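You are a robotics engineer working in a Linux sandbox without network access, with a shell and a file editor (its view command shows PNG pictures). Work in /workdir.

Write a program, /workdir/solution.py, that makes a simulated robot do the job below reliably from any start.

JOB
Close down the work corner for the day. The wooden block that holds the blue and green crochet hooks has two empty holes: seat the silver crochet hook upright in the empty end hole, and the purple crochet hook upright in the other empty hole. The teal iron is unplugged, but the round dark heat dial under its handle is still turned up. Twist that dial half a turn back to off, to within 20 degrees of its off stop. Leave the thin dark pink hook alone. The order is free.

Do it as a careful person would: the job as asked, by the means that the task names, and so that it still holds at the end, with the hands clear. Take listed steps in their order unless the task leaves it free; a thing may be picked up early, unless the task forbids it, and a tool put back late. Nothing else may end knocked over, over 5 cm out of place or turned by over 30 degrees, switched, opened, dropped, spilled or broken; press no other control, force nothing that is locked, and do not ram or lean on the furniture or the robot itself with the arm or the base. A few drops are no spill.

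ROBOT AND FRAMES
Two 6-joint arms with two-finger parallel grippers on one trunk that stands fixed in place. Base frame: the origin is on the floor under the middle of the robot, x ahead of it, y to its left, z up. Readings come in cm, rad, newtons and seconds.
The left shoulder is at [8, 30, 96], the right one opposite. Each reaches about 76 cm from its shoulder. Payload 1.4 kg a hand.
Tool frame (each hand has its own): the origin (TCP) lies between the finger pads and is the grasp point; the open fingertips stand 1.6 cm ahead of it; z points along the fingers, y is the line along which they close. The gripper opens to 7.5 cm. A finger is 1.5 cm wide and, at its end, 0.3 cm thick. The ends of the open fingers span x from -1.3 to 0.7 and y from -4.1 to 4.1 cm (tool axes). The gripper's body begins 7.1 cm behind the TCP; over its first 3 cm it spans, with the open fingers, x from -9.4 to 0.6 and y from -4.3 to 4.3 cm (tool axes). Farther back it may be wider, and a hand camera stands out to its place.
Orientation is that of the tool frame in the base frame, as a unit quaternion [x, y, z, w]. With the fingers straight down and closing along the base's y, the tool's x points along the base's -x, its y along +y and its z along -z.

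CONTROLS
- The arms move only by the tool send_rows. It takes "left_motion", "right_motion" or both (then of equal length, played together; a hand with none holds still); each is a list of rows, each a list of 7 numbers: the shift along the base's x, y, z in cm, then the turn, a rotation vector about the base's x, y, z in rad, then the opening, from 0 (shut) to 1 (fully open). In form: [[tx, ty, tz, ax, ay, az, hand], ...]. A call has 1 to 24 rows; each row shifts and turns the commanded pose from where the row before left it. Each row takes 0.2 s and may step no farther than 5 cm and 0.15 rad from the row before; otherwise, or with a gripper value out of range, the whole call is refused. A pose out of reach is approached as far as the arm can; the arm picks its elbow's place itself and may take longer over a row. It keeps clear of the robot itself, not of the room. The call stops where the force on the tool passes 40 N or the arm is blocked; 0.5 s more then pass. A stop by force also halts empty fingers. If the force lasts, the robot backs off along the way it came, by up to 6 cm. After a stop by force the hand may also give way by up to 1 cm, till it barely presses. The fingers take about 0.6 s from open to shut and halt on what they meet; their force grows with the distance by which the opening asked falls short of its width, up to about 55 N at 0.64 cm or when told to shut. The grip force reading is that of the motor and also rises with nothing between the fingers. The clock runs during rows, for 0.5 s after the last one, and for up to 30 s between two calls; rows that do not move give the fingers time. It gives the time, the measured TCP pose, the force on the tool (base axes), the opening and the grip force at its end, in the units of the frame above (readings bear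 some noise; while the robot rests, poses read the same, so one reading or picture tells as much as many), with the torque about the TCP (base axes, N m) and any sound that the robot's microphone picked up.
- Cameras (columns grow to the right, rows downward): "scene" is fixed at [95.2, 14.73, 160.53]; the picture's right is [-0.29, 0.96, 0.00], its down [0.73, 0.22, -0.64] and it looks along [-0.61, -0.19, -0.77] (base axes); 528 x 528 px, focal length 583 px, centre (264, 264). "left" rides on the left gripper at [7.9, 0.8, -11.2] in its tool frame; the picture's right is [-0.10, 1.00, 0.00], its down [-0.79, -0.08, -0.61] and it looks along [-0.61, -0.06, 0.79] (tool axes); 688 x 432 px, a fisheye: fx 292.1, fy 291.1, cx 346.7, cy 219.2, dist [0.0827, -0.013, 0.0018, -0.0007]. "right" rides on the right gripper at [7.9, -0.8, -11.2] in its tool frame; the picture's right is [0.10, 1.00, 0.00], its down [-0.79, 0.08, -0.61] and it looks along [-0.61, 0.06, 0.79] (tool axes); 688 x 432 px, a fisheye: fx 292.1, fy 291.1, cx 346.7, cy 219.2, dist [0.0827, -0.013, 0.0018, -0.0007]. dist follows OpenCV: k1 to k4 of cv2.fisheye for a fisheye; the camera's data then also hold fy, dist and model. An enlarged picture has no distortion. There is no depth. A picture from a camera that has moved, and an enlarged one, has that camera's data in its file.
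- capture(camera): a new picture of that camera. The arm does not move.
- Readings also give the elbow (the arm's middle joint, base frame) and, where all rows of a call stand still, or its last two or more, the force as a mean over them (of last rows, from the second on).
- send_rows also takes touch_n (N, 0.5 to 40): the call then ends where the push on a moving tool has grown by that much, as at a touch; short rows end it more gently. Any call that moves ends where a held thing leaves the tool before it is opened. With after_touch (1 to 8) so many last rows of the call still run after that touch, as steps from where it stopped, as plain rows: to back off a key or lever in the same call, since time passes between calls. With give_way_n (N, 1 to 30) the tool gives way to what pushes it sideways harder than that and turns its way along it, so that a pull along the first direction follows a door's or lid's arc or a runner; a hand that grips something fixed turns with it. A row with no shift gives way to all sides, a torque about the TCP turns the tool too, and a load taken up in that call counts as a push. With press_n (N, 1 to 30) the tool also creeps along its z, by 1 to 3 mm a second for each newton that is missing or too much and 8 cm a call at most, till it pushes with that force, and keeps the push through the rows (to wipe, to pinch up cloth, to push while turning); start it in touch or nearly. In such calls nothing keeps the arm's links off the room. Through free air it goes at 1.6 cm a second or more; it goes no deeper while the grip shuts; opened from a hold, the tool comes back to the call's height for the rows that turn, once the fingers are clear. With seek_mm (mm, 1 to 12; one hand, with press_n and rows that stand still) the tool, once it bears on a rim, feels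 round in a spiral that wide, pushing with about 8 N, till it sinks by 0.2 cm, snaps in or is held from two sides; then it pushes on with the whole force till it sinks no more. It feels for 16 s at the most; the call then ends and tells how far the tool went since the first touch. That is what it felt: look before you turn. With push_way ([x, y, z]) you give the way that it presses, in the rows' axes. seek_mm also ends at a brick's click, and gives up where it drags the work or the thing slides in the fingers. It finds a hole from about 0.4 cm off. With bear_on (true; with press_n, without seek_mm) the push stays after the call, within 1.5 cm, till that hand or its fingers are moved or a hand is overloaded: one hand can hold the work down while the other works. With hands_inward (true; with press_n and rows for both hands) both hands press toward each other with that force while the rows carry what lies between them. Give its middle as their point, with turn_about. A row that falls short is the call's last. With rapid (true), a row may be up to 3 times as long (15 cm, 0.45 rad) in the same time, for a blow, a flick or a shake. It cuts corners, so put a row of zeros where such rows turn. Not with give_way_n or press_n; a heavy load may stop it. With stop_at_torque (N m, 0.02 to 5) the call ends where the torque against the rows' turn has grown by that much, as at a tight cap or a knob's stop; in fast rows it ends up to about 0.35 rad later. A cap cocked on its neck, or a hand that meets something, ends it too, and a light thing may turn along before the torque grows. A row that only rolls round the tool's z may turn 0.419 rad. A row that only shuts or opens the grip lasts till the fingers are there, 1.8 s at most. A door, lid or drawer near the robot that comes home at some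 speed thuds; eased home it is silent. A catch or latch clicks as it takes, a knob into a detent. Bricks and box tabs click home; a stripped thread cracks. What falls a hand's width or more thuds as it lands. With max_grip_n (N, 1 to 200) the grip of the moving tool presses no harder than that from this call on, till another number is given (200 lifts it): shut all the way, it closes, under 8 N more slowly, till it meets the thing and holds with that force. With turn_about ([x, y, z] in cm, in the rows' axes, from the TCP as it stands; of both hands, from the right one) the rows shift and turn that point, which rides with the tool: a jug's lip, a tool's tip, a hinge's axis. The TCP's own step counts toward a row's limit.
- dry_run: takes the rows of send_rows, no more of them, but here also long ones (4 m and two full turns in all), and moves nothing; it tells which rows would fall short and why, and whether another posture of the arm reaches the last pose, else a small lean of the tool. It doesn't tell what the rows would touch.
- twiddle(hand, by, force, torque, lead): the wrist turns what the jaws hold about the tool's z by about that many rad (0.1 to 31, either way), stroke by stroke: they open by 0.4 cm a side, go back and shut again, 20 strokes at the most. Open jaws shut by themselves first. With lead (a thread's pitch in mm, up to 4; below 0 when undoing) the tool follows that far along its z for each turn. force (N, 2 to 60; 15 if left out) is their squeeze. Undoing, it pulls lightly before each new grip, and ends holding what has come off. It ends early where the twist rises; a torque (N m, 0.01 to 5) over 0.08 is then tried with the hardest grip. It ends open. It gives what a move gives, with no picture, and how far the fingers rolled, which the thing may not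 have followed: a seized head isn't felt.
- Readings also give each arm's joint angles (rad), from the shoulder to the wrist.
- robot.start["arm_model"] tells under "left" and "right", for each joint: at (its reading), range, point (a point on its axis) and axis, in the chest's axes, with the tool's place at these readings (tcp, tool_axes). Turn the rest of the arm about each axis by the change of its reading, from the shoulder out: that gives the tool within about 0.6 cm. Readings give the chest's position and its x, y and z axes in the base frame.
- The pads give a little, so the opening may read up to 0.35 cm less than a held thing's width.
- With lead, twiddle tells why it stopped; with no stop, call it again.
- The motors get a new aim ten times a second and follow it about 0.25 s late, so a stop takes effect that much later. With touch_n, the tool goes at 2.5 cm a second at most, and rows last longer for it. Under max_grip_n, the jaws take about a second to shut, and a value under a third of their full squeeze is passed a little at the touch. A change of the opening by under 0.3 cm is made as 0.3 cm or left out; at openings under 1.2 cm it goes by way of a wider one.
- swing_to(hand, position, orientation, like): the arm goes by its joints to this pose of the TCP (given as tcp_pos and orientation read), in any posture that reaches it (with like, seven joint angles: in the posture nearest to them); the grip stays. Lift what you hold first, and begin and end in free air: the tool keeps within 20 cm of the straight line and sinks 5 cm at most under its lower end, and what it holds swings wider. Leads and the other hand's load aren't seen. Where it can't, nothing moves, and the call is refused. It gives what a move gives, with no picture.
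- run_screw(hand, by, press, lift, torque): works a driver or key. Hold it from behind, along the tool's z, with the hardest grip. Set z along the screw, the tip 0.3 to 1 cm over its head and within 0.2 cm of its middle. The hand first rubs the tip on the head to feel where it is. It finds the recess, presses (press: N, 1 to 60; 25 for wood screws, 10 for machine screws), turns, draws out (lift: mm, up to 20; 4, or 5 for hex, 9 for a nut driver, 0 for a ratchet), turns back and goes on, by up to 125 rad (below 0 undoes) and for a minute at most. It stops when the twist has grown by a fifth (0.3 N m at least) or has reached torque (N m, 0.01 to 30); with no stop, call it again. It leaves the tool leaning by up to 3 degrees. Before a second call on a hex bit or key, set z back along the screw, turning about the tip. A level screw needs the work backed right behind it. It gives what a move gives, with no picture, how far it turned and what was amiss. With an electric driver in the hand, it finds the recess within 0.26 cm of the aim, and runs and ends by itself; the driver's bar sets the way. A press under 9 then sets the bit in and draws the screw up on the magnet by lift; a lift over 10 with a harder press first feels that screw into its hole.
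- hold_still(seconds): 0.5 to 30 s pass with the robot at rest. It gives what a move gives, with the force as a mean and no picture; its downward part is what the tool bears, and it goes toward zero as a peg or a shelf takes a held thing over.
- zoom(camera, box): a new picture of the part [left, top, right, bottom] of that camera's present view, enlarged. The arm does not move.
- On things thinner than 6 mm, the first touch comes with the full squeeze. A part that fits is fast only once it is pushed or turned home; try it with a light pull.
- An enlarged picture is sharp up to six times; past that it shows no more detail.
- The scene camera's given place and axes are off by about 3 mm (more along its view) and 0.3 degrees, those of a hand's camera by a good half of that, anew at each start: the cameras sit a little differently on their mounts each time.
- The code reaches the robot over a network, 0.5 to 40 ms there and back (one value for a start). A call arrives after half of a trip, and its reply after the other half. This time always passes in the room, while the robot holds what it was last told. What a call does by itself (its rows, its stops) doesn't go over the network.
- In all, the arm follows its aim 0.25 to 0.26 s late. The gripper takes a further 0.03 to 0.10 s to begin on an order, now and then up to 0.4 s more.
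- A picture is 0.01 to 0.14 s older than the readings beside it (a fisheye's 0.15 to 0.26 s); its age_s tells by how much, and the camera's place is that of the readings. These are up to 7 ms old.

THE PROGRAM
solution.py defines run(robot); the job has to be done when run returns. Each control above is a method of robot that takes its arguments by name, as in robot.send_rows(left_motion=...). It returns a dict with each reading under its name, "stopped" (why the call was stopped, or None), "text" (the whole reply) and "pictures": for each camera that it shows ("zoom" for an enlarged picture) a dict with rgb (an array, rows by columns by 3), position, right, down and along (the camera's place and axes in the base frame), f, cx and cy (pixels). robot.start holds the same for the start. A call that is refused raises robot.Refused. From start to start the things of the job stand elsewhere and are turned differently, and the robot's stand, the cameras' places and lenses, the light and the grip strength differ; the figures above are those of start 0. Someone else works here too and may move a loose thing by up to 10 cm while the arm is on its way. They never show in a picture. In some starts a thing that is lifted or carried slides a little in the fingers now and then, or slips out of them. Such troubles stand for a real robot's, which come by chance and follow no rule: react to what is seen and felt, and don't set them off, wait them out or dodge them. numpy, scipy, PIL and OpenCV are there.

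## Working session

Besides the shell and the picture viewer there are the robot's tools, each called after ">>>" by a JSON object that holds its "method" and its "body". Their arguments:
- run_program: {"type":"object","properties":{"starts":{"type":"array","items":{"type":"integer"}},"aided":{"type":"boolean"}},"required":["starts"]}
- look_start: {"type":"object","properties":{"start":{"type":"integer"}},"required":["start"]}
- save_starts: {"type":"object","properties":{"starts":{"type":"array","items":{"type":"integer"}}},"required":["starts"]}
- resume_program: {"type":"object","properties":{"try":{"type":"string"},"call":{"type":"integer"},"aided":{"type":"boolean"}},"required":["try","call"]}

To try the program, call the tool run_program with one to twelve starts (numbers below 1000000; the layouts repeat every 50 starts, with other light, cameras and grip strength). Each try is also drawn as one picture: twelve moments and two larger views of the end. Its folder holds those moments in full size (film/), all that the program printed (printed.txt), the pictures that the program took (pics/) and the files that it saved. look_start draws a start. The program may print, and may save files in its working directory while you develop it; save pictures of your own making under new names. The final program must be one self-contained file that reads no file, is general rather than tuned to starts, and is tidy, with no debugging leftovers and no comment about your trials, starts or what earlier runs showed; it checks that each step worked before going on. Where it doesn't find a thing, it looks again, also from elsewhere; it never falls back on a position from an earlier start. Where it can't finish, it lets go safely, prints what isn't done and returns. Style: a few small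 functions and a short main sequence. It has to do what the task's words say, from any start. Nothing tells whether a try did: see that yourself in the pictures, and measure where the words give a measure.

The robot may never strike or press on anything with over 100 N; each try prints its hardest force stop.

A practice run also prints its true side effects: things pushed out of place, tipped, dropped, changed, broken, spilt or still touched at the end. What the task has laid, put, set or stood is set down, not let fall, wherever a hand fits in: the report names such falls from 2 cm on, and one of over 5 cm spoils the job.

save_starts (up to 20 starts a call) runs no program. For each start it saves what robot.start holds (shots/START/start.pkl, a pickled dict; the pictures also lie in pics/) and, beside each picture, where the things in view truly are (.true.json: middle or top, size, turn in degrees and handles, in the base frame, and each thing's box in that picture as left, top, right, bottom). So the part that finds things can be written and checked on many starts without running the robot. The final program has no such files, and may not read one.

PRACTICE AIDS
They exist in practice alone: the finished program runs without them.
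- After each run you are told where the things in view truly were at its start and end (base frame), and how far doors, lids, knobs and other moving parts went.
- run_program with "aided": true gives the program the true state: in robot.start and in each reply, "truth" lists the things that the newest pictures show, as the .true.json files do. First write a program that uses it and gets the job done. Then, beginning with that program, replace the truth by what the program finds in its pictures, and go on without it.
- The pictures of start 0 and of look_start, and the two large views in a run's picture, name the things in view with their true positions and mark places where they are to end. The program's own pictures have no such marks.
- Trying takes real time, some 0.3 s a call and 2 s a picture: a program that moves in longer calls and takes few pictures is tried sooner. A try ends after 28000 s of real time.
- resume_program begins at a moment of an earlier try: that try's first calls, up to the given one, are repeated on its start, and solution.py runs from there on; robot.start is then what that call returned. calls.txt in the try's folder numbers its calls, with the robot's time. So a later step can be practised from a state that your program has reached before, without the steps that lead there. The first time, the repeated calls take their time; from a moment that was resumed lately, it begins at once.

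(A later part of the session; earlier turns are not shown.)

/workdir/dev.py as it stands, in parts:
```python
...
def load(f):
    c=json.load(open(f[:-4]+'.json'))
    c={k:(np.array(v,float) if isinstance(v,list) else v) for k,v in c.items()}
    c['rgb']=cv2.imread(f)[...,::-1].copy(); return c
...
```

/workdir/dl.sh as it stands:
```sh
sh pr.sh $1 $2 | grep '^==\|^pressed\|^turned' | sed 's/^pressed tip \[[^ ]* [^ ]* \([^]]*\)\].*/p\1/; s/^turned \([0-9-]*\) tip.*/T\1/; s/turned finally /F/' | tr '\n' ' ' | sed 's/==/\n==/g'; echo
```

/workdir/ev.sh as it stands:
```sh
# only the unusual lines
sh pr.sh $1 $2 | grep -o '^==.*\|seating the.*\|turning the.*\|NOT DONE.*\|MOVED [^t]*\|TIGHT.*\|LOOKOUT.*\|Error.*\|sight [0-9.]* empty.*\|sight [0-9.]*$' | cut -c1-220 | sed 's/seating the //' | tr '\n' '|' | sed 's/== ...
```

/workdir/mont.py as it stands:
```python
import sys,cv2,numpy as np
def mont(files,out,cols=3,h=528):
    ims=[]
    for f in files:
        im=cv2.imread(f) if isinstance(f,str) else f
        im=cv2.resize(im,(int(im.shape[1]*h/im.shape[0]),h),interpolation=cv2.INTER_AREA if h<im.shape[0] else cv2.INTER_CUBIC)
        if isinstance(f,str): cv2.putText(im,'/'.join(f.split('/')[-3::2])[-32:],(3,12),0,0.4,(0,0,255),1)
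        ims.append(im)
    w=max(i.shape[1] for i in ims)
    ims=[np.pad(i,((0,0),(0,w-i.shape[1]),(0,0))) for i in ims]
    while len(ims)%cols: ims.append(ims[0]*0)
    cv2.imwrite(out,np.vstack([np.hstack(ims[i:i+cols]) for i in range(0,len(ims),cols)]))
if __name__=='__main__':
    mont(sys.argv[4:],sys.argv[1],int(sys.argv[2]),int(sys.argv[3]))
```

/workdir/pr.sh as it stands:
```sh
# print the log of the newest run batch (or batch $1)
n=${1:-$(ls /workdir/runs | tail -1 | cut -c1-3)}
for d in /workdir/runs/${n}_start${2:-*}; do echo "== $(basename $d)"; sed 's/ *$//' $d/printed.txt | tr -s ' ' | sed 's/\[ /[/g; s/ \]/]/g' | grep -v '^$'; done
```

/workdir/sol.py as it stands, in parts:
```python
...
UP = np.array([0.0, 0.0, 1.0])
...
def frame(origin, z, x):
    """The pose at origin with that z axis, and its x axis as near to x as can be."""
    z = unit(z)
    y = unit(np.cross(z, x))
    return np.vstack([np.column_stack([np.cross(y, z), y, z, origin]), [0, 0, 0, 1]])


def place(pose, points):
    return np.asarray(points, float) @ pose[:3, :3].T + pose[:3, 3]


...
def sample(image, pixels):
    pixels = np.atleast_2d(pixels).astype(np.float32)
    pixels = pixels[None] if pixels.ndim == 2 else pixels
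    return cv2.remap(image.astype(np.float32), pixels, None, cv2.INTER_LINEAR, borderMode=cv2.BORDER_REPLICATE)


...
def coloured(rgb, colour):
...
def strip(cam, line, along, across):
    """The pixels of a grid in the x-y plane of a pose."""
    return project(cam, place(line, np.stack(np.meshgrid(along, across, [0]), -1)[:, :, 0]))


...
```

>>> {"method": "run_program", "body": {"starts": [26,28,29,30,31,32,33,34,14,53,74,60], "aided": true}}

```text
start 26: the program ran to its end; ended at 379 s after 280 calls; force stops 0; side effects: none; picture: runs/027_start26/film.png
truly, at the start (base frame, cm): iron heat dial middle [48.0, -22.5, 81.9], turned to 180.0 degrees (shut 0.0, open 270.0); crochet hook middle [45.3, 10.3, 74.4], turned 105.0 degrees; fourth hook slot top [57.0, 9.0, 75.0], turned -90.0 degrees; crochet hook middle [52.6, 32.3, 74.4], turned -138.0 degrees; third hook slot top [57.0, 13.0, 75.0], turned -90.0 degrees; iron middle [48.0, -21.0, 81.6], turned -90.0 degrees; yarn scale tare button middle [38.4, 43.5, 75.9], slid to -0.0 (shut 0.0, open 0.2); crochet hook middle [57.0, 21.0, 82.5], turned 9.0 degrees; crochet hook middle [56.5, 17.5, 82.4], turned 136.0 degrees; yarn scale middle [47.0, 49.0, 74.9], turned -90.0 degrees; hook stand middle [57.0, 15.0, 76.7], turned -90.0 degrees; bead bowl middle [68.0, 31.0, 76.6], turned -90.0 degrees; cotton lining middle [74.5, -25.4, 75.3], its own corners [[64.6, -14.7, 75.3], [63.5, -34.1, 75.3], [83.1, -35.4, 75.7], [84.3, -16.0, 75.3]], 100% lying open; granny square middle [70.0, 47.0, 74.3], its own corners [[62.1, 50.0, 74.3], [67.0, 39.1, 74.3], [77.9, 44.0, 74.3], [73.0, 54.9, 74.3]], 100% lying open; felt pressing mat middle [74.0, -19.5, 74.6], turned -90.0 degrees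; crochet hook middle [73.0, 13.0, 74.2], turned -90.0 degrees
truly, at the end (base frame, cm): iron heat dial middle [48.1, -22.5, 81.9], turned to 0.6 degrees (shut 0.0, open 270.0); crochet hook middle [57.0, 9.2, 82.5], turned -172.0 degrees; fourth hook slot top [56.9, 9.0, 75.0], turned -90.0 degrees; crochet hook middle [57.0, 13.0, 82.5], turned 54.0 degrees; third hook slot top [56.9, 13.0, 75.0], turned -90.0 degrees; iron middle [48.1, -21.0, 81.6], turned -90.0 degrees; crochet hook middle [56.4, 17.5, 82.4], turned 136.0 degrees; crochet hook middle [57.0, 21.0, 82.5], turned -56.0 degrees; hook stand middle [56.9, 15.0, 76.7], turned -90.0 degrees; yarn scale tare button middle [38.4, 43.5, 75.9], slid to -0.0 (shut 0.0, open 0.2)
truly, parts that move: iron heat dial turns from 0 (shut) to 270 (open) degrees: 180 at the start, -0 to 180.8 on the way, 0.6 at the end; yarn scale tare button slides from 0 (shut) to 2 (open) mm: -0 at the start, -0 to -0 on the way, -0 at the end

start 28: the program ran to its end; ended at 349 s after 264 calls; force stops 0; side effects: none; picture: runs/027_start28/film.png
truly, at the start (base frame, cm): iron heat dial middle [48.0, -22.5, 81.9], turned to 180.0 degrees (shut 0.0, open 270.0); crochet hook middle [43.1, 12.8, 74.4], turned -85.0 degrees; fourth hook slot top [57.0, 9.0, 75.0], turned -90.0 degrees; crochet hook middle [47.1, 30.1, 74.4], turned 166.0 degrees; third hook slot top [57.0, 13.0, 75.0], turned -90.0 degrees; iron middle [48.0, -21.0, 81.6], turned -90.0 degrees; yarn scale tare button middle [38.4, 43.5, 75.9], slid to -0.0 (shut 0.0, open 0.2); crochet hook middle [57.0, 21.0, 82.5], turned 9.0 degrees; crochet hook middle [56.5, 17.5, 82.4], turned 136.0 degrees; yarn scale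 middle [47.0, 49.0, 74.9], turned -90.0 degrees; hook stand middle [57.0, 15.0, 76.7], turned -90.0 degrees; bead bowl middle [68.0, 31.0, 76.6], turned -90.0 degrees; cotton lining middle [74.5, -25.4, 75.3], its own corners [[64.6, -14.7, 75.3], [63.5, -34.1, 75.3], [83.1, -35.4, 75.7], [84.3, -16.0, 75.3]], 100% lying open; granny square middle [70.0, 47.0, 74.3], its own corners [[62.1, 50.0, 74.3], [67.0, 39.1, 74.3], [77.9, 44.0, 74.3], [73.0, 54.9, 74.3]], 100% lying open; felt pressing mat middle [74.0, -19.5, 74.6], turned -90.0 degrees; crochet hook middle [73.0, 13.0, 74.2], turned -90.0 degrees
truly, at the end (base frame, cm): iron heat dial middle [48.0, -22.5, 81.9], turned to 0.6 degrees (shut 0.0, open 270.0); crochet hook middle [56.8, 9.0, 82.5], turned -152.0 degrees; fourth hook slot top [57.0, 9.0, 75.0], turned -90.0 degrees; crochet hook middle [57.0, 13.1, 82.5], turned 54.0 degrees; third hook slot top [57.0, 13.0, 75.0], turned -90.0 degrees; iron middle [48.0, -21.0, 81.6], turned -90.0 degrees; crochet hook middle [56.5, 17.5, 82.4], turned 136.0 degrees; crochet hook middle [57.0, 21.0, 82.5], turned -138.0 degrees; hook stand middle [57.0, 15.0, 76.7], turned -90.0 degrees; yarn scale tare button middle [38.4, 43.5, 75.9], slid to -0.0 (shut 0.0, open 0.2)
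truly, parts that move: iron heat dial turns from 0 (shut) to 270 (open) degrees: 180 at the start, -0 to 180.4 on the way, 0.6 at the end; yarn scale tare button slides from 0 (shut) to 2 (open) mm: -0 at the start, -0 to -0 on the way, -0 at the end

start 29: the program ran to its end; ended at 326 s after 255 calls; force stops 0; side effects: none; picture: runs/027_start29/film.png
truly, at the start (base frame, cm): iron heat dial middle [48.0, -27.5, 81.9], turned to 180.0 degrees (shut 0.0, open 270.0); crochet hook middle [45.6, 8.7, 74.4], turned 73.0 degrees; fourth hook slot top [57.0, 4.0, 75.0], turned -90.0 degrees; crochet hook middle [51.1, 21.9, 74.4], turned 165.0 degrees; third hook slot top [57.0, 8.0, 75.0], turned -90.0 degrees; iron middle [48.0, -26.0, 81.6], turned -90.0 degrees; yarn scale tare button middle [38.4, 38.5, 75.9], slid to -0.0 (shut 0.0, open 0.2); yarn scale middle [47.0, 44.0, 74.9], turned -90.0 degrees; crochet hook middle [57.0, 16.0, 82.5], turned 9.0 degrees; crochet hook middle [56.5, 12.5, 82.4], turned 136.0 degrees; hook stand middle [57.0, 10.0, 76.7], turned -90.0 degrees; bead bowl middle [68.0, 26.0, 76.6], turned -90.0 degrees; granny square middle [70.0, 42.0, 74.3], its own corners [[62.1, 45.0, 74.3], [67.0, 34.1, 74.3], [77.9, 39.0, 74.3], [73.0, 49.9, 74.3]], 100% lying open; cotton lining middle [74.5, -30.4, 75.3], its own corners [[64.6, -19.7, 75.3], [63.5, -39.1, 75.3], [83.1, -40.4, 75.7], [84.3, -21.0, 75.3]], 100% lying open; felt pressing mat middle [74.0, -24.5, 74.6], turned -90.0 degrees; crochet hook middle [73.0, 8.0, 74.2], turned -90.0 degrees
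truly, at the end (base frame, cm): iron heat dial middle [48.0, -27.5, 81.9], turned to 0.6 degrees (shut 0.0, open 270.0); crochet hook middle [56.9, 4.1, 82.5], turned -142.0 degrees; fourth hook slot top [57.0, 4.0, 75.0], turned -90.0 degrees; crochet hook middle [57.0, 8.0, 82.5], turned 53.0 degrees; third hook slot top [57.0, 8.0, 75.0], turned -90.0 degrees; iron middle [48.0, -26.0, 81.6], turned -90.0 degrees; crochet hook middle [56.5, 12.5, 82.4], turned 136.0 degrees; crochet hook middle [57.0, 16.0, 82.5], turned -127.0 degrees; yarn scale tare button middle [38.4, 38.5, 75.9], slid to -0.0 (shut 0.0, open 0.2); hook stand middle [57.0, 10.0, 76.7], turned -90.0 degrees
truly, parts that move: iron heat dial turns from 0 (shut) to 270 (open) degrees: 180 at the start, 0.3 to 180 on the way, 0.6 at the end; yarn scale tare button slides from 0 (shut) to 2 (open) mm: -0 at the start, -0 to -0 on the way, -0 at the end

start 30: the program ran to its end; ended at 507 s after 387 calls; force stops 0; side effects: none; picture: runs/027_start30/film.png
truly, at the start (base frame, cm): iron heat dial middle [48.0, -17.5, 81.9], turned to 180.0 degrees (shut 0.0, open 270.0); crochet hook middle [40.0, 8.5, 74.4], turned -92.0 degrees; fourth hook slot top [57.0, 14.0, 75.0], turned -90.0 degrees; crochet hook middle [44.6, 31.9, 74.4], turned 136.0 degrees; third hook slot top [57.0, 18.0, 75.0], turned -90.0 degrees; crochet hook middle [57.0, 26.0, 82.5], turned 9.0 degrees; iron middle [48.0, -16.0, 81.6], turned -90.0 degrees; crochet hook middle [56.5, 22.5, 82.4], turned 136.0 degrees; yarn scale tare button middle [38.4, 48.5, 75.9], slid to -0.0 (shut 0.0, open 0.2); hook stand middle [57.0, 20.0, 76.7], turned -90.0 degrees; yarn scale middle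 [47.0, 54.0, 74.9], turned -90.0 degrees; bead bowl middle [68.0, 36.0, 76.6], turned -90.0 degrees; cotton lining middle [74.5, -20.4, 75.3], its own corners [[64.6, -9.7, 75.3], [63.5, -29.1, 75.3], [83.1, -30.4, 75.7], [84.3, -11.0, 75.3]], 100% lying open; crochet hook middle [73.0, 18.0, 74.2], turned -90.0 degrees; felt pressing mat middle [74.0, -14.5, 74.6], turned -90.0 degrees; granny square middle [70.0, 52.0, 74.3], its own corners [[62.1, 55.0, 74.3], [67.0, 44.1, 74.3], [77.9, 49.0, 74.3], [73.0, 59.9, 74.3]], 100% lying open
truly, at the end (base frame, cm): iron heat dial middle [48.0, -17.5, 81.9], turned to 0.6 degrees (shut 0.0, open 270.0); crochet hook middle [57.0, 14.1, 82.5], turned 126.0 degrees; fourth hook slot top [56.9, 14.0, 75.0], turned -90.0 degrees; crochet hook middle [57.2, 18.0, 82.5], turned 57.0 degrees; third hook slot top [57.0, 18.0, 75.0], turned -90.0 degrees; iron middle [48.0, -16.0, 81.6], turned -90.0 degrees; crochet hook middle [56.4, 22.5, 82.4], turned 136.0 degrees; crochet hook middle [57.0, 26.0, 82.5], turned -106.0 degrees; hook stand middle [57.0, 20.0, 76.7], turned -90.0 degrees
truly, parts that move: iron heat dial turns from 0 (shut) to 270 (open) degrees: 180 at the start, -0 to 180 on the way, 0.6 at the end; yarn scale tare button slides from 0 (shut) to 2 (open) mm: -0 at the start, -0 to -0 on the way, -0 at the end

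start 31: the program ran to its end; ended at 602 s after 458 calls; force stops 0; side effects: none; picture: runs/027_start31/film.png
truly, at the start (base frame, cm): iron heat dial middle [48.0, -22.5, 81.9], turned to 180.0 degrees (shut 0.0, open 270.0); crochet hook middle [39.6, 10.6, 74.4], turned -77.0 degrees; fourth hook slot top [57.0, 9.0, 75.0], turned -90.0 degrees; crochet hook middle [50.5, 30.7, 74.4], turned 164.0 degrees; third hook slot top [57.0, 13.0, 75.0], turned -90.0 degrees; iron middle [48.0, -21.0, 81.6], turned -90.0 degrees; yarn scale tare button middle [38.4, 43.5, 75.9], slid to -0.0 (shut 0.0, open 0.2); crochet hook middle [57.0, 21.0, 82.5], turned 9.0 degrees; crochet hook middle [56.5, 17.5, 82.4], turned 136.0 degrees; yarn scale middle [47.0, 49.0, 74.9], turned -90.0 degrees; hook stand middle [57.0, 15.0, 76.7], turned -90.0 degrees; bead bowl middle [68.0, 31.0, 76.6], turned -90.0 degrees; cotton lining middle [74.5, -25.4, 75.3], its own corners [[64.6, -14.7, 75.3], [63.5, -34.1, 75.3], [83.1, -35.4, 75.7], [84.3, -16.0, 75.3]], 100% lying open; granny square middle [70.0, 47.0, 74.3], its own corners [[62.1, 50.0, 74.3], [67.0, 39.1, 74.3], [77.9, 44.0, 74.3], [73.0, 54.9, 74.3]], 100% lying open; felt pressing mat middle [74.0, -19.5, 74.6], turned -90.0 degrees; crochet hook middle [73.0, 13.0, 74.2], turned -90.0 degrees
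truly, at the end (base frame, cm): iron heat dial middle [48.0, -22.5, 81.9], turned to 0.4 degrees (shut 0.0, open 270.0); crochet hook middle [57.0, 9.1, 82.5], turned -131.0 degrees; fourth hook slot top [57.0, 9.0, 75.0], turned -90.0 degrees; crochet hook middle [57.0, 12.9, 82.5], turned 59.0 degrees; third hook slot top [57.0, 13.0, 75.0], turned -90.0 degrees; iron middle [48.0, -21.0, 81.6], turned -90.0 degrees; crochet hook middle [56.5, 17.5, 82.4], turned 136.0 degrees; crochet hook middle [57.0, 21.0, 82.5], turned -111.0 degrees; hook stand middle [57.0, 15.0, 76.7], turned -90.0 degrees; yarn scale tare button middle [38.4, 43.5, 75.9], slid to -0.0 (shut 0.0, open 0.2)
truly, parts that move: iron heat dial turns from 0 (shut) to 270 (open) degrees: 180 at the start, -0 to 180 on the way, 0.4 at the end; yarn scale tare button slides from 0 (shut) to 2 (open) mm: -0 at the start, -0 to -0 on the way, -0 at the end

start 32: the program ran to its end; ended at 257 s after 201 calls; force stops 0; side effects: none; picture: runs/027_start32/film.png
truly, at the start (base frame, cm): iron heat dial middle [43.0, -22.5, 81.9], turned to 180.0 degrees (shut 0.0, open 270.0); crochet hook middle [37.6, 2.5, 74.4], turned 9.0 degrees; fourth hook slot top [52.0, 9.0, 75.0], turned -90.0 degrees; crochet hook middle [39.5, 27.2, 74.4], turned 147.0 degrees; third hook slot top [52.0, 13.0, 75.0], turned -90.0 degrees; iron middle [43.0, -21.0, 81.6], turned -90.0 degrees; crochet hook middle [52.0, 21.0, 82.5], turned 9.0 degrees; crochet hook middle [51.5, 17.5, 82.4], turned 136.0 degrees; yarn scale tare button middle [33.4, 43.5, 75.9], slid to -0.0 (shut 0.0, open 0.2); hook stand middle [52.0, 15.0, 76.7], turned -90.0 degrees; yarn scale middle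 [42.0, 49.0, 74.9], turned -90.0 degrees; bead bowl middle [63.0, 31.0, 76.6], turned -90.0 degrees; cotton lining middle [69.5, -25.4, 75.3], its own corners [[59.6, -14.7, 75.3], [58.5, -34.1, 75.3], [78.1, -35.4, 75.7], [79.3, -16.0, 75.3]], 100% lying open; granny square middle [65.0, 47.0, 74.3], its own corners [[57.1, 50.0, 74.3], [62.0, 39.1, 74.3], [72.9, 44.0, 74.3], [68.0, 54.9, 74.3]], 100% lying open; felt pressing mat middle [69.0, -19.5, 74.6], turned -90.0 degrees; crochet hook middle [68.0, 13.0, 74.2], turned -90.0 degrees
truly, at the end (base frame, cm): iron heat dial middle [43.1, -22.5, 81.9], turned to 0.6 degrees (shut 0.0, open 270.0); crochet hook middle [51.9, 9.0, 82.5], turned -155.0 degrees; fourth hook slot top [52.0, 9.0, 75.0], turned -90.0 degrees; crochet hook middle [51.6, 13.4, 82.5], turned 146.0 degrees; third hook slot top [52.0, 13.0, 75.0], turned -90.0 degrees; iron middle [43.1, -21.0, 81.6], turned -90.0 degrees; crochet hook middle [51.4, 17.5, 82.4], turned 136.0 degrees; crochet hook middle [52.0, 21.0, 82.5], turned -141.0 degrees; hook stand middle [52.0, 15.0, 76.7], turned -90.0 degrees; yarn scale tare button middle [33.4, 43.5, 75.9], slid to -0.0 (shut 0.0, open 0.2)
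truly, parts that move: iron heat dial turns from 0 (shut) to 270 (open) degrees: 180 at the start, 0 to 180 on the way, 0.6 at the end; yarn scale tare button slides from 0 (shut) to 2 (open) mm: -0 at the start, -0 to -0 on the way, -0 at the end

start 33: the program ran to its end; ended at 342 s after 255 calls; force stops 0; side effects: none; picture: runs/027_start33/film.png
truly, at the start (base frame, cm): iron heat dial middle [48.0, -17.5, 81.9], turned to 180.0 degrees (shut 0.0, open 270.0); crochet hook middle [45.1, 8.2, 74.4], turned 25.0 degrees; fourth hook slot top [57.0, 14.0, 75.0], turned -90.0 degrees; crochet hook middle [47.3, 32.3, 74.4], turned -162.0 degrees; third hook slot top [57.0, 18.0, 75.0], turned -90.0 degrees; crochet hook middle [57.0, 26.0, 82.5], turned 9.0 degrees; iron middle [48.0, -16.0, 81.6], turned -90.0 degrees; crochet hook middle [56.5, 22.5, 82.4], turned 136.0 degrees; yarn scale tare button middle [38.4, 48.5, 75.9], slid to -0.0 (shut 0.0, open 0.2); hook stand middle [57.0, 20.0, 76.7], turned -90.0 degrees; yarn scale middle [47.0, 54.0, 74.9], turned -90.0 degrees; bead bowl middle [68.0, 36.0, 76.6], turned -90.0 degrees; cotton lining middle [74.5, -20.4, 75.3], its own corners [[64.6, -9.7, 75.3], [63.5, -29.1, 75.3], [83.1, -30.4, 75.7], [84.3, -11.0, 75.3]], 100% lying open; crochet hook middle [73.0, 18.0, 74.2], turned -90.0 degrees; granny square middle [70.0, 52.0, 74.3], its own corners [[62.1, 55.0, 74.3], [67.0, 44.1, 74.3], [77.9, 49.0, 74.3], [73.0, 59.9, 74.3]], 100% lying open; felt pressing mat middle [74.0, -14.5, 74.6], turned -90.0 degrees
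truly, at the end (base frame, cm): iron heat dial middle [48.0, -17.5, 81.9], turned to 0.7 degrees (shut 0.0, open 270.0); crochet hook middle [56.8, 14.1, 82.5], turned 105.0 degrees; fourth hook slot top [57.0, 14.0, 75.0], turned -90.0 degrees; crochet hook middle [56.8, 18.1, 82.5], turned 54.0 degrees; third hook slot top [57.0, 18.0, 75.0], turned -90.0 degrees; iron middle [48.0, -16.0, 81.6], turned -90.0 degrees; crochet hook middle [56.5, 22.5, 82.4], turned 136.0 degrees; crochet hook middle [57.0, 26.0, 82.5], turned -138.0 degrees; hook stand middle [57.0, 20.0, 76.7], turned -90.0 degrees
truly, parts that move: iron heat dial turns from 0 (shut) to 270 (open) degrees: 180 at the start, -0 to 180.5 on the way, 0.7 at the end; yarn scale tare button slides from 0 (shut) to 2 (open) mm: -0 at the start, -0 to -0 on the way, -0 at the end

start 34: the program ran to its end; ended at 306 s after 229 calls; force stops 0; side effects: none; picture: runs/027_start34/film.png
truly, at the start (base frame, cm): iron heat dial middle [48.0, -22.5, 81.9], turned to 180.0 degrees (shut 0.0, open 270.0); crochet hook middle [41.5, 4.7, 74.4], turned 172.0 degrees; fourth hook slot top [57.0, 9.0, 75.0], turned -90.0 degrees; crochet hook middle [50.7, 33.5, 74.4], turned -134.0 degrees; third hook slot top [57.0, 13.0, 75.0], turned -90.0 degrees; iron middle [48.0, -21.0, 81.6], turned -90.0 degrees; yarn scale tare button middle [38.4, 43.5, 75.9], slid to -0.0 (shut 0.0, open 0.2); crochet hook middle [57.0, 21.0, 82.5], turned 9.0 degrees; crochet hook middle [56.5, 17.5, 82.4], turned 136.0 degrees; yarn scale middle [47.0, 49.0, 74.9], turned -90.0 degrees; hook stand middle [57.0, 15.0, 76.7], turned -90.0 degrees; bead bowl middle [68.0, 31.0, 76.6],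 turned -90.0 degrees; cotton lining middle [74.5, -25.4, 75.3], its own corners [[64.6, -14.7, 75.3], [63.5, -34.1, 75.3], [83.1, -35.4, 75.7], [84.3, -16.0, 75.3]], 100% lying open; granny square middle [70.0, 47.0, 74.3], its own corners [[62.1, 50.0, 74.3], [67.0, 39.1, 74.3], [77.9, 44.0, 74.3], [73.0, 54.9, 74.3]], 100% lying open; felt pressing mat middle [74.0, -19.5, 74.6], turned -90.0 degrees; crochet hook middle [73.0, 13.0, 74.2], turned -90.0 degrees
truly, at the end (base frame, cm): iron heat dial middle [48.1, -22.5, 81.9], turned to 0.2 degrees (shut 0.0, open 270.0); crochet hook middle [56.9, 9.1, 82.5], turned 99.0 degrees; fourth hook slot top [57.0, 9.0, 75.0], turned -90.0 degrees; crochet hook middle [57.0, 12.9, 82.5], turned 53.0 degrees; third hook slot top [57.0, 13.0, 75.0], turned -90.0 degrees; iron middle [48.1, -21.0, 81.6], turned -90.0 degrees; crochet hook middle [56.5, 17.5, 82.4], turned 136.0 degrees; crochet hook middle [57.0, 21.0, 82.5], turned -122.0 degrees; hook stand middle [57.0, 15.0, 76.7], turned -90.0 degrees; yarn scale tare button middle [38.4, 43.5, 75.9], slid to -0.0 (shut 0.0, open 0.2)
truly, parts that move: iron heat dial turns from 0 (shut) to 270 (open) degrees: 180 at the start, 0 to 180 on the way, 0.2 at the end; yarn scale tare button slides from 0 (shut) to 2 (open) mm: -0 at the start, -0 to -0 on the way, -0 at the end

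start 14: the program ran to its end; ended at 310 s after 237 calls; force stops 0; side effects: none; picture: runs/027_start14/film.png
truly, at the start (base frame, cm): iron heat dial middle [48.0, -17.5, 81.9], turned to 180.0 degrees (shut 0.0, open 270.0); crochet hook middle [42.7, 14.1, 74.4], turned 104.0 degrees; fourth hook slot top [57.0, 14.0, 75.0], turned -90.0 degrees; crochet hook middle [50.2, 35.9, 74.4], turned 102.0 degrees; third hook slot top [57.0, 18.0, 75.0], turned -90.0 degrees; crochet hook middle [57.0, 26.0, 82.5], turned 9.0 degrees; iron middle [48.0, -16.0, 81.6], turned -90.0 degrees; crochet hook middle [56.5, 22.5, 82.4], turned 136.0 degrees; yarn scale tare button middle [38.4, 48.5, 75.9], slid to -0.0 (shut 0.0, open 0.2); hook stand middle [57.0, 20.0, 76.7], turned -90.0 degrees; yarn scale middle [47.0, 54.0, 74.9], turned -90.0 degrees; bead bowl middle [68.0, 36.0, 76.6], turned -90.0 degrees; crochet hook middle [73.0, 18.0, 74.2], turned -90.0 degrees; cotton lining middle [74.5, -20.4, 75.3], its own corners [[64.6, -9.7, 75.3], [63.5, -29.1, 75.3], [83.1, -30.4, 75.7], [84.3, -11.0, 75.3]], 100% lying open; granny square middle [70.0, 52.0, 74.3], its own corners [[62.1, 55.0, 74.3], [67.0, 44.1, 74.3], [77.9, 49.0, 74.3], [73.0, 59.9, 74.3]], 100% lying open; felt pressing mat middle [74.0, -14.5, 74.6], turned -90.0 degrees
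truly, at the end (base frame, cm): iron heat dial middle [48.3, -17.4, 81.9], turned to 0.6 degrees (shut 0.0, open 270.0); crochet hook middle [57.0, 14.0, 82.5], turned -135.0 degrees; fourth hook slot top [57.0, 14.0, 75.0], turned -90.0 degrees; crochet hook middle [57.0, 18.2, 82.5], turned 54.0 degrees; third hook slot top [57.0, 18.0, 75.0], turned -90.0 degrees; iron middle [48.3, -15.9, 81.6], turned -91.0 degrees; crochet hook middle [56.5, 22.5, 82.4], turned 136.0 degrees; crochet hook middle [57.0, 26.0, 82.5], turned -115.0 degrees; hook stand middle [57.0, 20.0, 76.7], turned -90.0 degrees
truly, parts that move: iron heat dial turns from 0 (shut) to 270 (open) degrees: 180 at the start, 0.6 to 180 on the way, 0.6 at the end; yarn scale tare button slides from 0 (shut) to 2 (open) mm: -0 at the start, -0 to -0 on the way, -0 at the end

start 53: the program ran to its end; ended at 328 s after 257 calls; force stops 0; side effects: none; picture: runs/027_start53/film.png
truly, at the start (base frame, cm): iron heat dial middle [53.0, -17.5, 81.9], turned to 180.0 degrees (shut 0.0, open 270.0); crochet hook middle [41.2, 12.1, 74.4], turned 104.0 degrees; fourth hook slot top [62.0, 14.0, 75.0], turned -90.0 degrees; crochet hook middle [55.9, 39.0, 74.4], turned 1.0 degrees; third hook slot top [62.0, 18.0, 75.0], turned -90.0 degrees; iron middle [53.0, -16.0, 81.6], turned -90.0 degrees; yarn scale tare button middle [43.4, 48.5, 75.9], slid to -0.0 (shut 0.0, open 0.2); crochet hook middle [62.0, 26.0, 82.5], turned 9.0 degrees; crochet hook middle [61.5, 22.5, 82.4], turned 136.0 degrees; hook stand middle [62.0, 20.0, 76.7], turned -90.0 degrees; yarn scale middle [52.0, 54.0, 74.9], turned -90.0 degrees; bead bowl middle [73.0, 36.0, 76.6], turned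 -90.0 degrees; crochet hook middle [78.0, 18.0, 74.2], turned -90.0 degrees; cotton lining middle [79.5, -20.4, 75.3], its own corners [[69.6, -9.7, 75.3], [68.5, -29.1, 75.3], [88.1, -30.4, 75.7], [89.3, -11.0, 75.3]], 100% lying open; granny square middle [75.0, 52.0, 74.3], its own corners [[67.1, 55.0, 74.3], [72.0, 44.1, 74.3], [82.9, 49.0, 74.3], [78.0, 59.9, 74.3]], 100% lying open; felt pressing mat middle [79.0, -14.5, 74.6], turned -90.0 degrees
truly, at the end (base frame, cm): iron heat dial middle [53.0, -17.5, 81.9], turned to 0.6 degrees (shut 0.0, open 270.0); crochet hook middle [61.8, 13.9, 82.5], turned 125.0 degrees; fourth hook slot top [62.0, 14.0, 75.0], turned -90.0 degrees; crochet hook middle [62.0, 18.1, 82.5], turned 53.0 degrees; third hook slot top [62.0, 18.0, 75.0], turned -90.0 degrees; iron middle [53.0, -16.0, 81.6], turned -90.0 degrees; crochet hook middle [61.4, 22.5, 82.4], turned 136.0 degrees; crochet hook middle [62.0, 26.0, 82.5], turned -130.0 degrees
truly, parts that move: iron heat dial turns from 0 (shut) to 270 (open) degrees: 180 at the start, -0 to 180.2 on the way, 0.6 at the end; yarn scale tare button slides from 0 (shut) to 2 (open) mm: -0 at the start, -0 to -0 on the way, -0 at the end

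start 74: the program ran to its end; ended at 284 s after 211 calls; force stops 0; side effects: none; picture: runs/027_start74/film.png
truly, at the start (base frame, cm): iron heat dial middle [48.0, -27.5, 81.9], turned to 180.0 degrees (shut 0.0, open 270.0); crochet hook middle [43.2, 4.8, 74.4], turned -63.0 degrees; fourth hook slot top [57.0, 4.0, 75.0], turned -90.0 degrees; crochet hook middle [52.2, 27.7, 74.4], turned 126.0 degrees; third hook slot top [57.0, 8.0, 75.0], turned -90.0 degrees; iron middle [48.0, -26.0, 81.6], turned -90.0 degrees; yarn scale tare button middle [38.4, 38.5, 75.9], slid to -0.0 (shut 0.0, open 0.2); yarn scale middle [47.0, 44.0, 74.9], turned -90.0 degrees; crochet hook middle [57.0, 16.0, 82.5], turned 9.0 degrees; crochet hook middle [56.5, 12.5, 82.4], turned 136.0 degrees; hook stand middle [57.0, 10.0, 76.7], turned -90.0 degrees; bead bowl middle [68.0, 26.0, 76.6], turned -90.0 degrees; granny square middle [70.0, 42.0, 74.3], its own corners [[62.1, 45.0, 74.3], [67.0, 34.1, 74.3], [77.9, 39.0, 74.3], [73.0, 49.9, 74.3]], 100% lying open; cotton lining middle [74.5, -30.4, 75.3], its own corners [[64.6, -19.7, 75.3], [63.5, -39.1, 75.3], [83.1, -40.4, 75.7], [84.3, -21.0, 75.3]], 100% lying open; felt pressing mat middle [74.0, -24.5, 74.6], turned -90.0 degrees; crochet hook middle [73.0, 8.0, 74.2], turned -90.0 degrees
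truly, at the end (base frame, cm): iron heat dial middle [48.3, -27.4, 81.9], turned to 0.4 degrees (shut 0.0, open 270.0); crochet hook middle [57.1, 4.1, 82.5], turned -169.0 degrees; fourth hook slot top [57.0, 4.0, 75.0], turned -90.0 degrees; crochet hook middle [57.0, 7.9, 82.5], turned 53.0 degrees; third hook slot top [57.0, 8.0, 75.0], turned -90.0 degrees; iron middle [48.3, -26.0, 81.6], turned -91.0 degrees; crochet hook middle [56.4, 12.5, 82.4], turned 136.0 degrees; crochet hook middle [57.0, 16.0, 82.5], turned 161.0 degrees; yarn scale tare button middle [38.4, 38.5, 75.9], slid to -0.0 (shut 0.0, open 0.2); hook stand middle [57.0, 10.0, 76.7], turned -90.0 degrees
truly, parts that move: iron heat dial turns from 0 (shut) to 270 (open) degrees: 180 at the start, 0 to 180.3 on the way, 0.4 at the end; yarn scale tare button slides from 0 (shut) to 2 (open) mm: -0 at the start, -0 to -0 on the way, -0 at the end

start 60: the program ran to its end; ended at 264 s after 199 calls; force stops 0; side effects: none; picture: runs/027_start60/film.png
truly, at the start (base frame, cm): iron heat dial middle [43.0, -17.5, 81.9], turned to 180.0 degrees (shut 0.0, open 270.0); crochet hook middle [32.8, 15.2, 74.4], turned 133.0 degrees; fourth hook slot top [52.0, 14.0, 75.0], turned -90.0 degrees; crochet hook middle [41.5, 34.6, 74.4], turned -89.0 degrees; third hook slot top [52.0, 18.0, 75.0], turned -90.0 degrees; crochet hook middle [52.0, 26.0, 82.5], turned 9.0 degrees; crochet hook middle [51.5, 22.5, 82.4], turned 136.0 degrees; iron middle [43.0, -16.0, 81.6], turned -90.0 degrees; hook stand middle [52.0, 20.0, 76.7], turned -90.0 degrees; yarn scale tare button middle [33.4, 48.5, 75.9], slid to -0.0 (shut 0.0, open 0.2); bead bowl middle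 [63.0, 36.0, 76.6], turned -90.0 degrees; yarn scale middle [42.0, 54.0, 74.9], turned -90.0 degrees; cotton lining middle [69.5, -20.4, 75.3], its own corners [[59.6, -9.7, 75.3], [58.5, -29.1, 75.3], [78.1, -30.4, 75.7], [79.3, -11.0, 75.3]], 100% lying open; crochet hook middle [68.0, 18.0, 74.2], turned -90.0 degrees; felt pressing mat middle [69.0, -14.5, 74.6], turned -90.0 degrees; granny square middle [65.0, 52.0, 74.3], its own corners [[57.1, 55.0, 74.3], [62.0, 44.1, 74.3], [72.9, 49.0, 74.3], [68.0, 59.9, 74.3]], 100% lying open
truly, at the end (base frame, cm): iron heat dial middle [43.0, -17.5, 81.9], turned to 0.5 degrees (shut 0.0, open 270.0); crochet hook middle [51.9, 14.2, 82.5], turned 100.0 degrees; fourth hook slot top [52.0, 14.0, 75.0], turned -90.0 degrees; crochet hook middle [52.0, 18.1, 82.5], turned 58.0 degrees; third hook slot top [52.0, 18.0, 75.0], turned -90.0 degrees; iron middle [43.0, -16.0, 81.6], turned -90.0 degrees; crochet hook middle [51.5, 22.5, 82.4], turned 136.0 degrees; crochet hook middle [52.0, 26.0, 82.5], turned -120.0 degrees; hook stand middle [52.0, 20.0, 76.7], turned -90.0 degrees
truly, parts that move: iron heat dial turns from 0 (shut) to 270 (open) degrees: 180 at the start, -0 to 180 on the way, 0.5 at the end; yarn scale tare button slides from 0 (shut) to 2 (open) mm: -0 at the start, -0 to -0 on the way, -0 at the end
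```

```bash
cd /workdir; sh dl.sh; sh ev.sh; sh pr.sh | grep -o 'bw [0-9.]*' | sort | head -8 | tr '\n' ' '
```

```text
== 027_start14 T0 p-0.06 T98 p-0.26 T182 F182 
== 027_start26 T0 p-0.1 T86 p-0.13 T168 p-0.17 T182 F184 
== 027_start28 T0 p-0.2 T92 p-0.26 T170 p-0.28 T182 F184 
== 027_start29 T0 p-0.31 T100 p-0.33 T184 F186 
== 027_start30 T0 p-0.7 p-0.48 T26 p-0.65 p-0.43 T100 p-0.68 p-0.44 T164 p-0.71 p-0.49 T182 F186 
== 027_start31 T0 p-0.44 T100 p-0.5 T182 F184 
== 027_start32 T0 p-0.26 T98 p-0.35 T182 F184 
== 027_start33 T0 p-0.46 T74 p-0.5 p-0.39 T144 p-0.52 p-0.38 T182 F184 
== 027_start34 T0 p-0.11 T98 p-0.11 T184 F186 
== 027_start53 T0 p-0.44 T100 p-0.48 T182 F184 
== 027_start60 T0 p-0.27 T100 p-0.33 T184 F186 
== 027_start74 T0 p-0.49 T102 p-0.59 p-0.44 T182 F184 

== 027_start14|sight 0.97|
== 027_start26|MOVED silver [41.6, 19.7, 74.4] [49.5, 17.7, 74.4] |silver hook: the silver hook has moved|sight 0.93|
== 027_start28|purple hook: the left arm stopped: stopped in row 7 (left hand): the held thing left the tool; the commanded pose is now the measured one|purple hook: the left arm stopped: stopped in row 6 (left hand): the held thing left the tool; the commanded pose is now the measured one|sight 0.99|
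== 027_start29|sight 0.95|
== 027_start30|purple hook: the purple hook has moved|purple hook: the purple hook has moved|purple hook: the purple hook has moved|purple hook: the purple hook has moved|purple hook: the purple hook has moved|
== 027_start31|purple hook: the purple hook has moved|purple hook: the purple hook has moved|purple hook: the purple hook has moved|purple hook: the purple hook has moved|purple hook: the purple hook has moved|purple hook: the purple hook has moved|LOOKOUT the block is not in view|purple hook: the purple hook has moved|LOOKOUT the block is not in view|LOOKOUT the block is not in view|LOOKOUT the block is not in view|purple hook: the purple hook still lies awkwardly|LOOKOUT the block is not in view|silver hook: the left arm stopped: stopped in row 7 (left hand): the held thing left the tool; the commanded pose is now the measured one|sight 0.96|
== 027_start32|sight 1.02|
== 027_start33|MOVED purple [47.3, 32.3, 74.4] [41.2, 31.9, 74.4] |purple hook: the purple hook has moved|sight 0.98|
== 027_start34|sight 0.97|
== 027_start53|sight 1.08|
== 027_start60|MOVED silver [37.3, 26.6, 74.4] [33.0, 31.2, 74.4] |silver hook: the silver hook has moved|sight 0.94|
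== 027_start74|sight 0.93|
bw 0.00 bw 0.01 bw 0.02 bw 0.08 bw 0.12 bw 0.15 bw 0.15 bw 0.15 
```

```bash
cd /workdir && cp solution.py keep_027.py; f(){ sh pr.sh 027 $1 | grep -v '^pressed\|^pushed\|^turned\|butt\|^true\|^above' | sed 's/^\(-\?[0-9]\.[0-9] \)\+//; s/"left joints[^"]*"//; s/; the commanded.*//; s/seating the [a-z]* hook//; s/block /b/g' | cut -c1-170; }; f 28 | head -17; echo; f 30 | head -22; echo; f 31 | head -60 | grep -v '^held' | cut -c1-130
```

```text
== 027_start28
b0.99 purple [0.75] fit 0.44 awk inf
move 0.0 [-0.39 0. -0.92] 7
fit 0.37 seen [45.89 30.38 74.4] 169 w 7.5 ([47.1, 30.1, 74.4], 166.0, 0)
held up [-3.8, 0.7, 10.8] sunk 3.09 of 4.6 [0.01 -0.04 -3.1]
bw 0.22 bw 0.17 bw 0.17 lifted [45.93 30.21 77.69] 169 w 0.67 ([46.5, 30.2, 78.3], 167.0, 2)
held up [-3.6, 1.6, 11.1] sunk 2.91 of 4.6 [0.12 -0.03 -2.89]
b0.97 purple [0.76] fit 0.51 awk 0.0
fit 0.50 seen [40.17 27.59 74.4] -102 w 7.5 ([40.0, 26.8, 74.4], -102.0, 0)
held up [-3.4, 0.2, 8.2] sunk 2.41 of 4.6 [0.14 0.01 -2.38]
bw 0.49 bw 0.48 bw 0.26 lifted [39.75 27.86 77.81] -102 w 0.73 ([39.4, 27.0, 77.6], -102.0, 0)
['t: 133.2', , 'stopped in row 7 (left hand): the held thing left the tool
: the left arm stopped: stopped in row 7 (left hand): the held thing left the tool
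b0.98 purple [0.77] fit 0.55 awk 0.0
fit 0.50 seen [42.48 25.66 74.4] -75 w 7.48 ([42.5, 24.9, 74.4], -76.0, 0)
held up [-1.3, 0.1, 5.9] sunk 1.68 of 4.6 [0.08 0. -1.66]
bw 0.48 bw 0.49 bw 0.15 ['t: 162.4', , 'stopped in row 6 (left hand): the held thing left the tool

== 027_start30
b0.85 purple [0.81] fit 0.55 awk inf
move 0.0 [-0.39 0. -0.92] 7
fit 0.36 seen [44.51 32.6 74.4] 135 w 7.49 ([44.6, 31.9, 74.4], 136.0, 0)
held up [-6.0, -0.1, 9.6] sunk 2.5 of 4.6 [-0.02 -0.02 -2.44]
bw 0.30 : the purple hook has moved
b0.88 purple [0.81] fit 0.55 awk inf
move 0.0 [-0.39 0. -0.92] 7
fit 0.36 seen [44.61 32.5 74.4] 135 w 7.49 ([44.6, 31.9, 74.4], 136.0, 0)
held up [-5.3, 0.9, 11.9] sunk 2.42 of 4.6 [0.08 0. -2.36]
bw 0.31 : the purple hook has moved
b0.88 purple [0.8] fit 0.54 awk inf
move 0.0 [-0.39 0. -0.92] 7
fit 0.36 seen [44.63 32.53 74.4] 135 w 7.46 ([44.6, 31.9, 74.4], 136.0, 0)
held up [-1.6, -0.2, 8.9] sunk 2.54 of 4.6 [0.27 0.01 -2.49]
bw 0.31 : the purple hook has moved
b0.95 purple [0.79] fit 0.47 awk inf
move 0.0 [-0.39 0. -0.92] 7
fit 0.35 seen [44.45 32.69 74.4] 135 w 7.49 ([44.6, 31.9, 74.4], 136.0, 0)
held up [-3.8, -0.1, 9.4] sunk 2.25 of 4.6 [0.25 0.01 -2.2]
bw 0.31 : the purple hook has moved
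b0.94 purple [0.79] fit 0.48 awk inf

== 027_start31
b0.98 purple [0.78] fit 0.40 awk inf
move 0.0 [-0.56 0. -0.83] 8
fit 0.33 seen [48.88 31.07 74.4] 167 w 7.51 ([50.5, 30.7, 74.4], 164.0, 0)
bw 0.16 : the purple hook has moved
b0.99 purple [0.76] fit 0.41 awk inf
move 0.0 [-0.56 0. -0.83] 8
fit 0.33 seen [48.91 31.01 74.4] 167 w 7.51 ([50.5, 30.7, 74.4], 164.0, 0)
bw 0.17 : the purple hook has moved
b0.98 purple [0.76] fit 0.41 awk inf
move 0.0 [-0.56 0. -0.83] 8
fit 0.33 seen [48.91 31.01 74.4] 167 w 7.51 ([50.5, 30.7, 74.4], 164.0, 0)
bw 0.20 : the purple hook has moved
b0.97 purple [0.74] fit 0.40 awk inf
move 0.0 [-0.56 0. -0.83] 8
fit 0.33 seen [48.88 31.03 74.4] 167 w 7.48 ([50.5, 30.7, 74.4], 164.0, 0)
bw 0.21 : the purple hook has moved
b0.99 purple [0.75] fit 0.41 awk inf
move 0.0 [-0.56 0. -0.83] 8
fit 0.32 seen [48.88 31.03 74.4] 167 w 7.48 ([50.5, 30.7, 74.4], 164.0, 0)
bw 0.18 : the purple hook has moved
b0.98 purple [0.74] fit 0.40 awk inf
move 0.0 [-0.56 0. -0.83] 8
fit 0.33 seen [48.88 31.03 74.4] 167 w 7.51 ([50.5, 30.7, 74.4], 164.0, 0)
bw 0.22 : the purple hook has moved
LOOKOUT the bis not in view
b0.99 purple [0.79] fit 0.40 awk inf
move 0.01 [-0.2 0.25 -0.95] 7
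fit 0.39 seen [49.75 30.67 74.4] 167 w 7.48 ([50.5, 30.7, 74.4], 164.0, 0)
bw 0.08 : the purple hook has moved
LOOKOUT the bis not in view
b0.99 purple [0.8] fit 0.39 awk inf
move 0.0 [-0.2 0.25 -0.95] 7
fit 0.40 seen [49.69 30.67 74.4] 167 w 7.51 ([50.5, 30.7, 74.4], 164.0, 0)
bw 0.37 bw 0.12 bw 0.24 lifted [48.71 30.69 77.96] 167 w 0.65 ([49.2, 30.8, 77.9], 165.0, 3)
LOOKOUT the bis not in view
b0.98 purple [0.78] fit 0.54 awk 1.4
move 0.61 [0. 0.12 -0.99] 7
fit 0.49 seen [46.83 10.48 74.4] -107 w 7.51 ([47.0, 9.5, 74.4], -109.0, 0)
bw 0.47 bw 0.33 bw 0.29 lifted [45.81 10.86 77.81] -107 w 0.65 ([45.8, 10.3, 77.8], -109.0, 1)
LOOKOUT the bis not in view
b0.99 purple [0.77] fit 0.58 awk 1.77
move 0.0 [0. 0.26 -0.97] 7
fit 0.53 seen [45.64 28.96 74.4] 78 w 7.51 ([46.3, 28.8, 74.4], 76.0, 0)
bw 0.52 bw 0.38 bw 0.44 lifted [44.97 28.93 77.98] 78 w 0.68 ([45.0, 28.8, 77.7], 76.0, 1)
: the purple hook still lies awkwardly
LOOKOUT the bis not in view
```

```bash
cd /workdir && cat > t25.py <<'E'
from sol import *
import pickle,glob,sys
from mont import mont
ims=[]
for f in ['runs/027_start30/d001_low.pkl','runs/027_start31/d001_low.pkl','runs/027_start31/d007_low.pkl']:
    d=pickle.load(open(f,'rb')); cam,hook,colour=d['cam'],d['hook'],d['colour']
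    tips=place(d['pose'],[0,0,1.3]); at=place(np.linalg.inv(hook),tips)[0]
    im=cam['rgb'][...,::-1].copy()
    for spot in np.clip(at+np.array([-4.3,0,4.3]),2.5,12.4)-at:
        pixels = strip(cam, frame(tips, UP, hook[:3, 0]), spot+np.arange(-0.5, 0.5, 0.025), np.arange(-1.35, 1.4, 0.05))
        profile = sample(cam["rgb"], pixels).mean(1)
        print(coloured(profile,colour).sum(),profile[(profile[:,2]/profile[:,1]).argmax()].round(),end=' ')
        cv2.polylines(im,[np.int32(pixels[[0,0,-1,-1],[0,-1,-1,0]])],True,(0,255,0),1)
    print(); ims.append(im[150:600,120:570])
fs=sorted(glob.glob('runs/027_start31/pics/*_left.png'))
ims.append(cv2.imread(fs[7]))
mont(ims,'my/a.png',4,300)
E
python t25.py
```

```text
0 [89. 61. 81.] 14 [57. 38. 61.] 15 [53. 36. 63.] 
2 [77. 67. 91.] 14 [72. 59. 88.] 14 [54. 36. 65.] 
0 [155. 145. 145.] 12 [67. 47. 81.] 15 [55. 37. 66.] 
```

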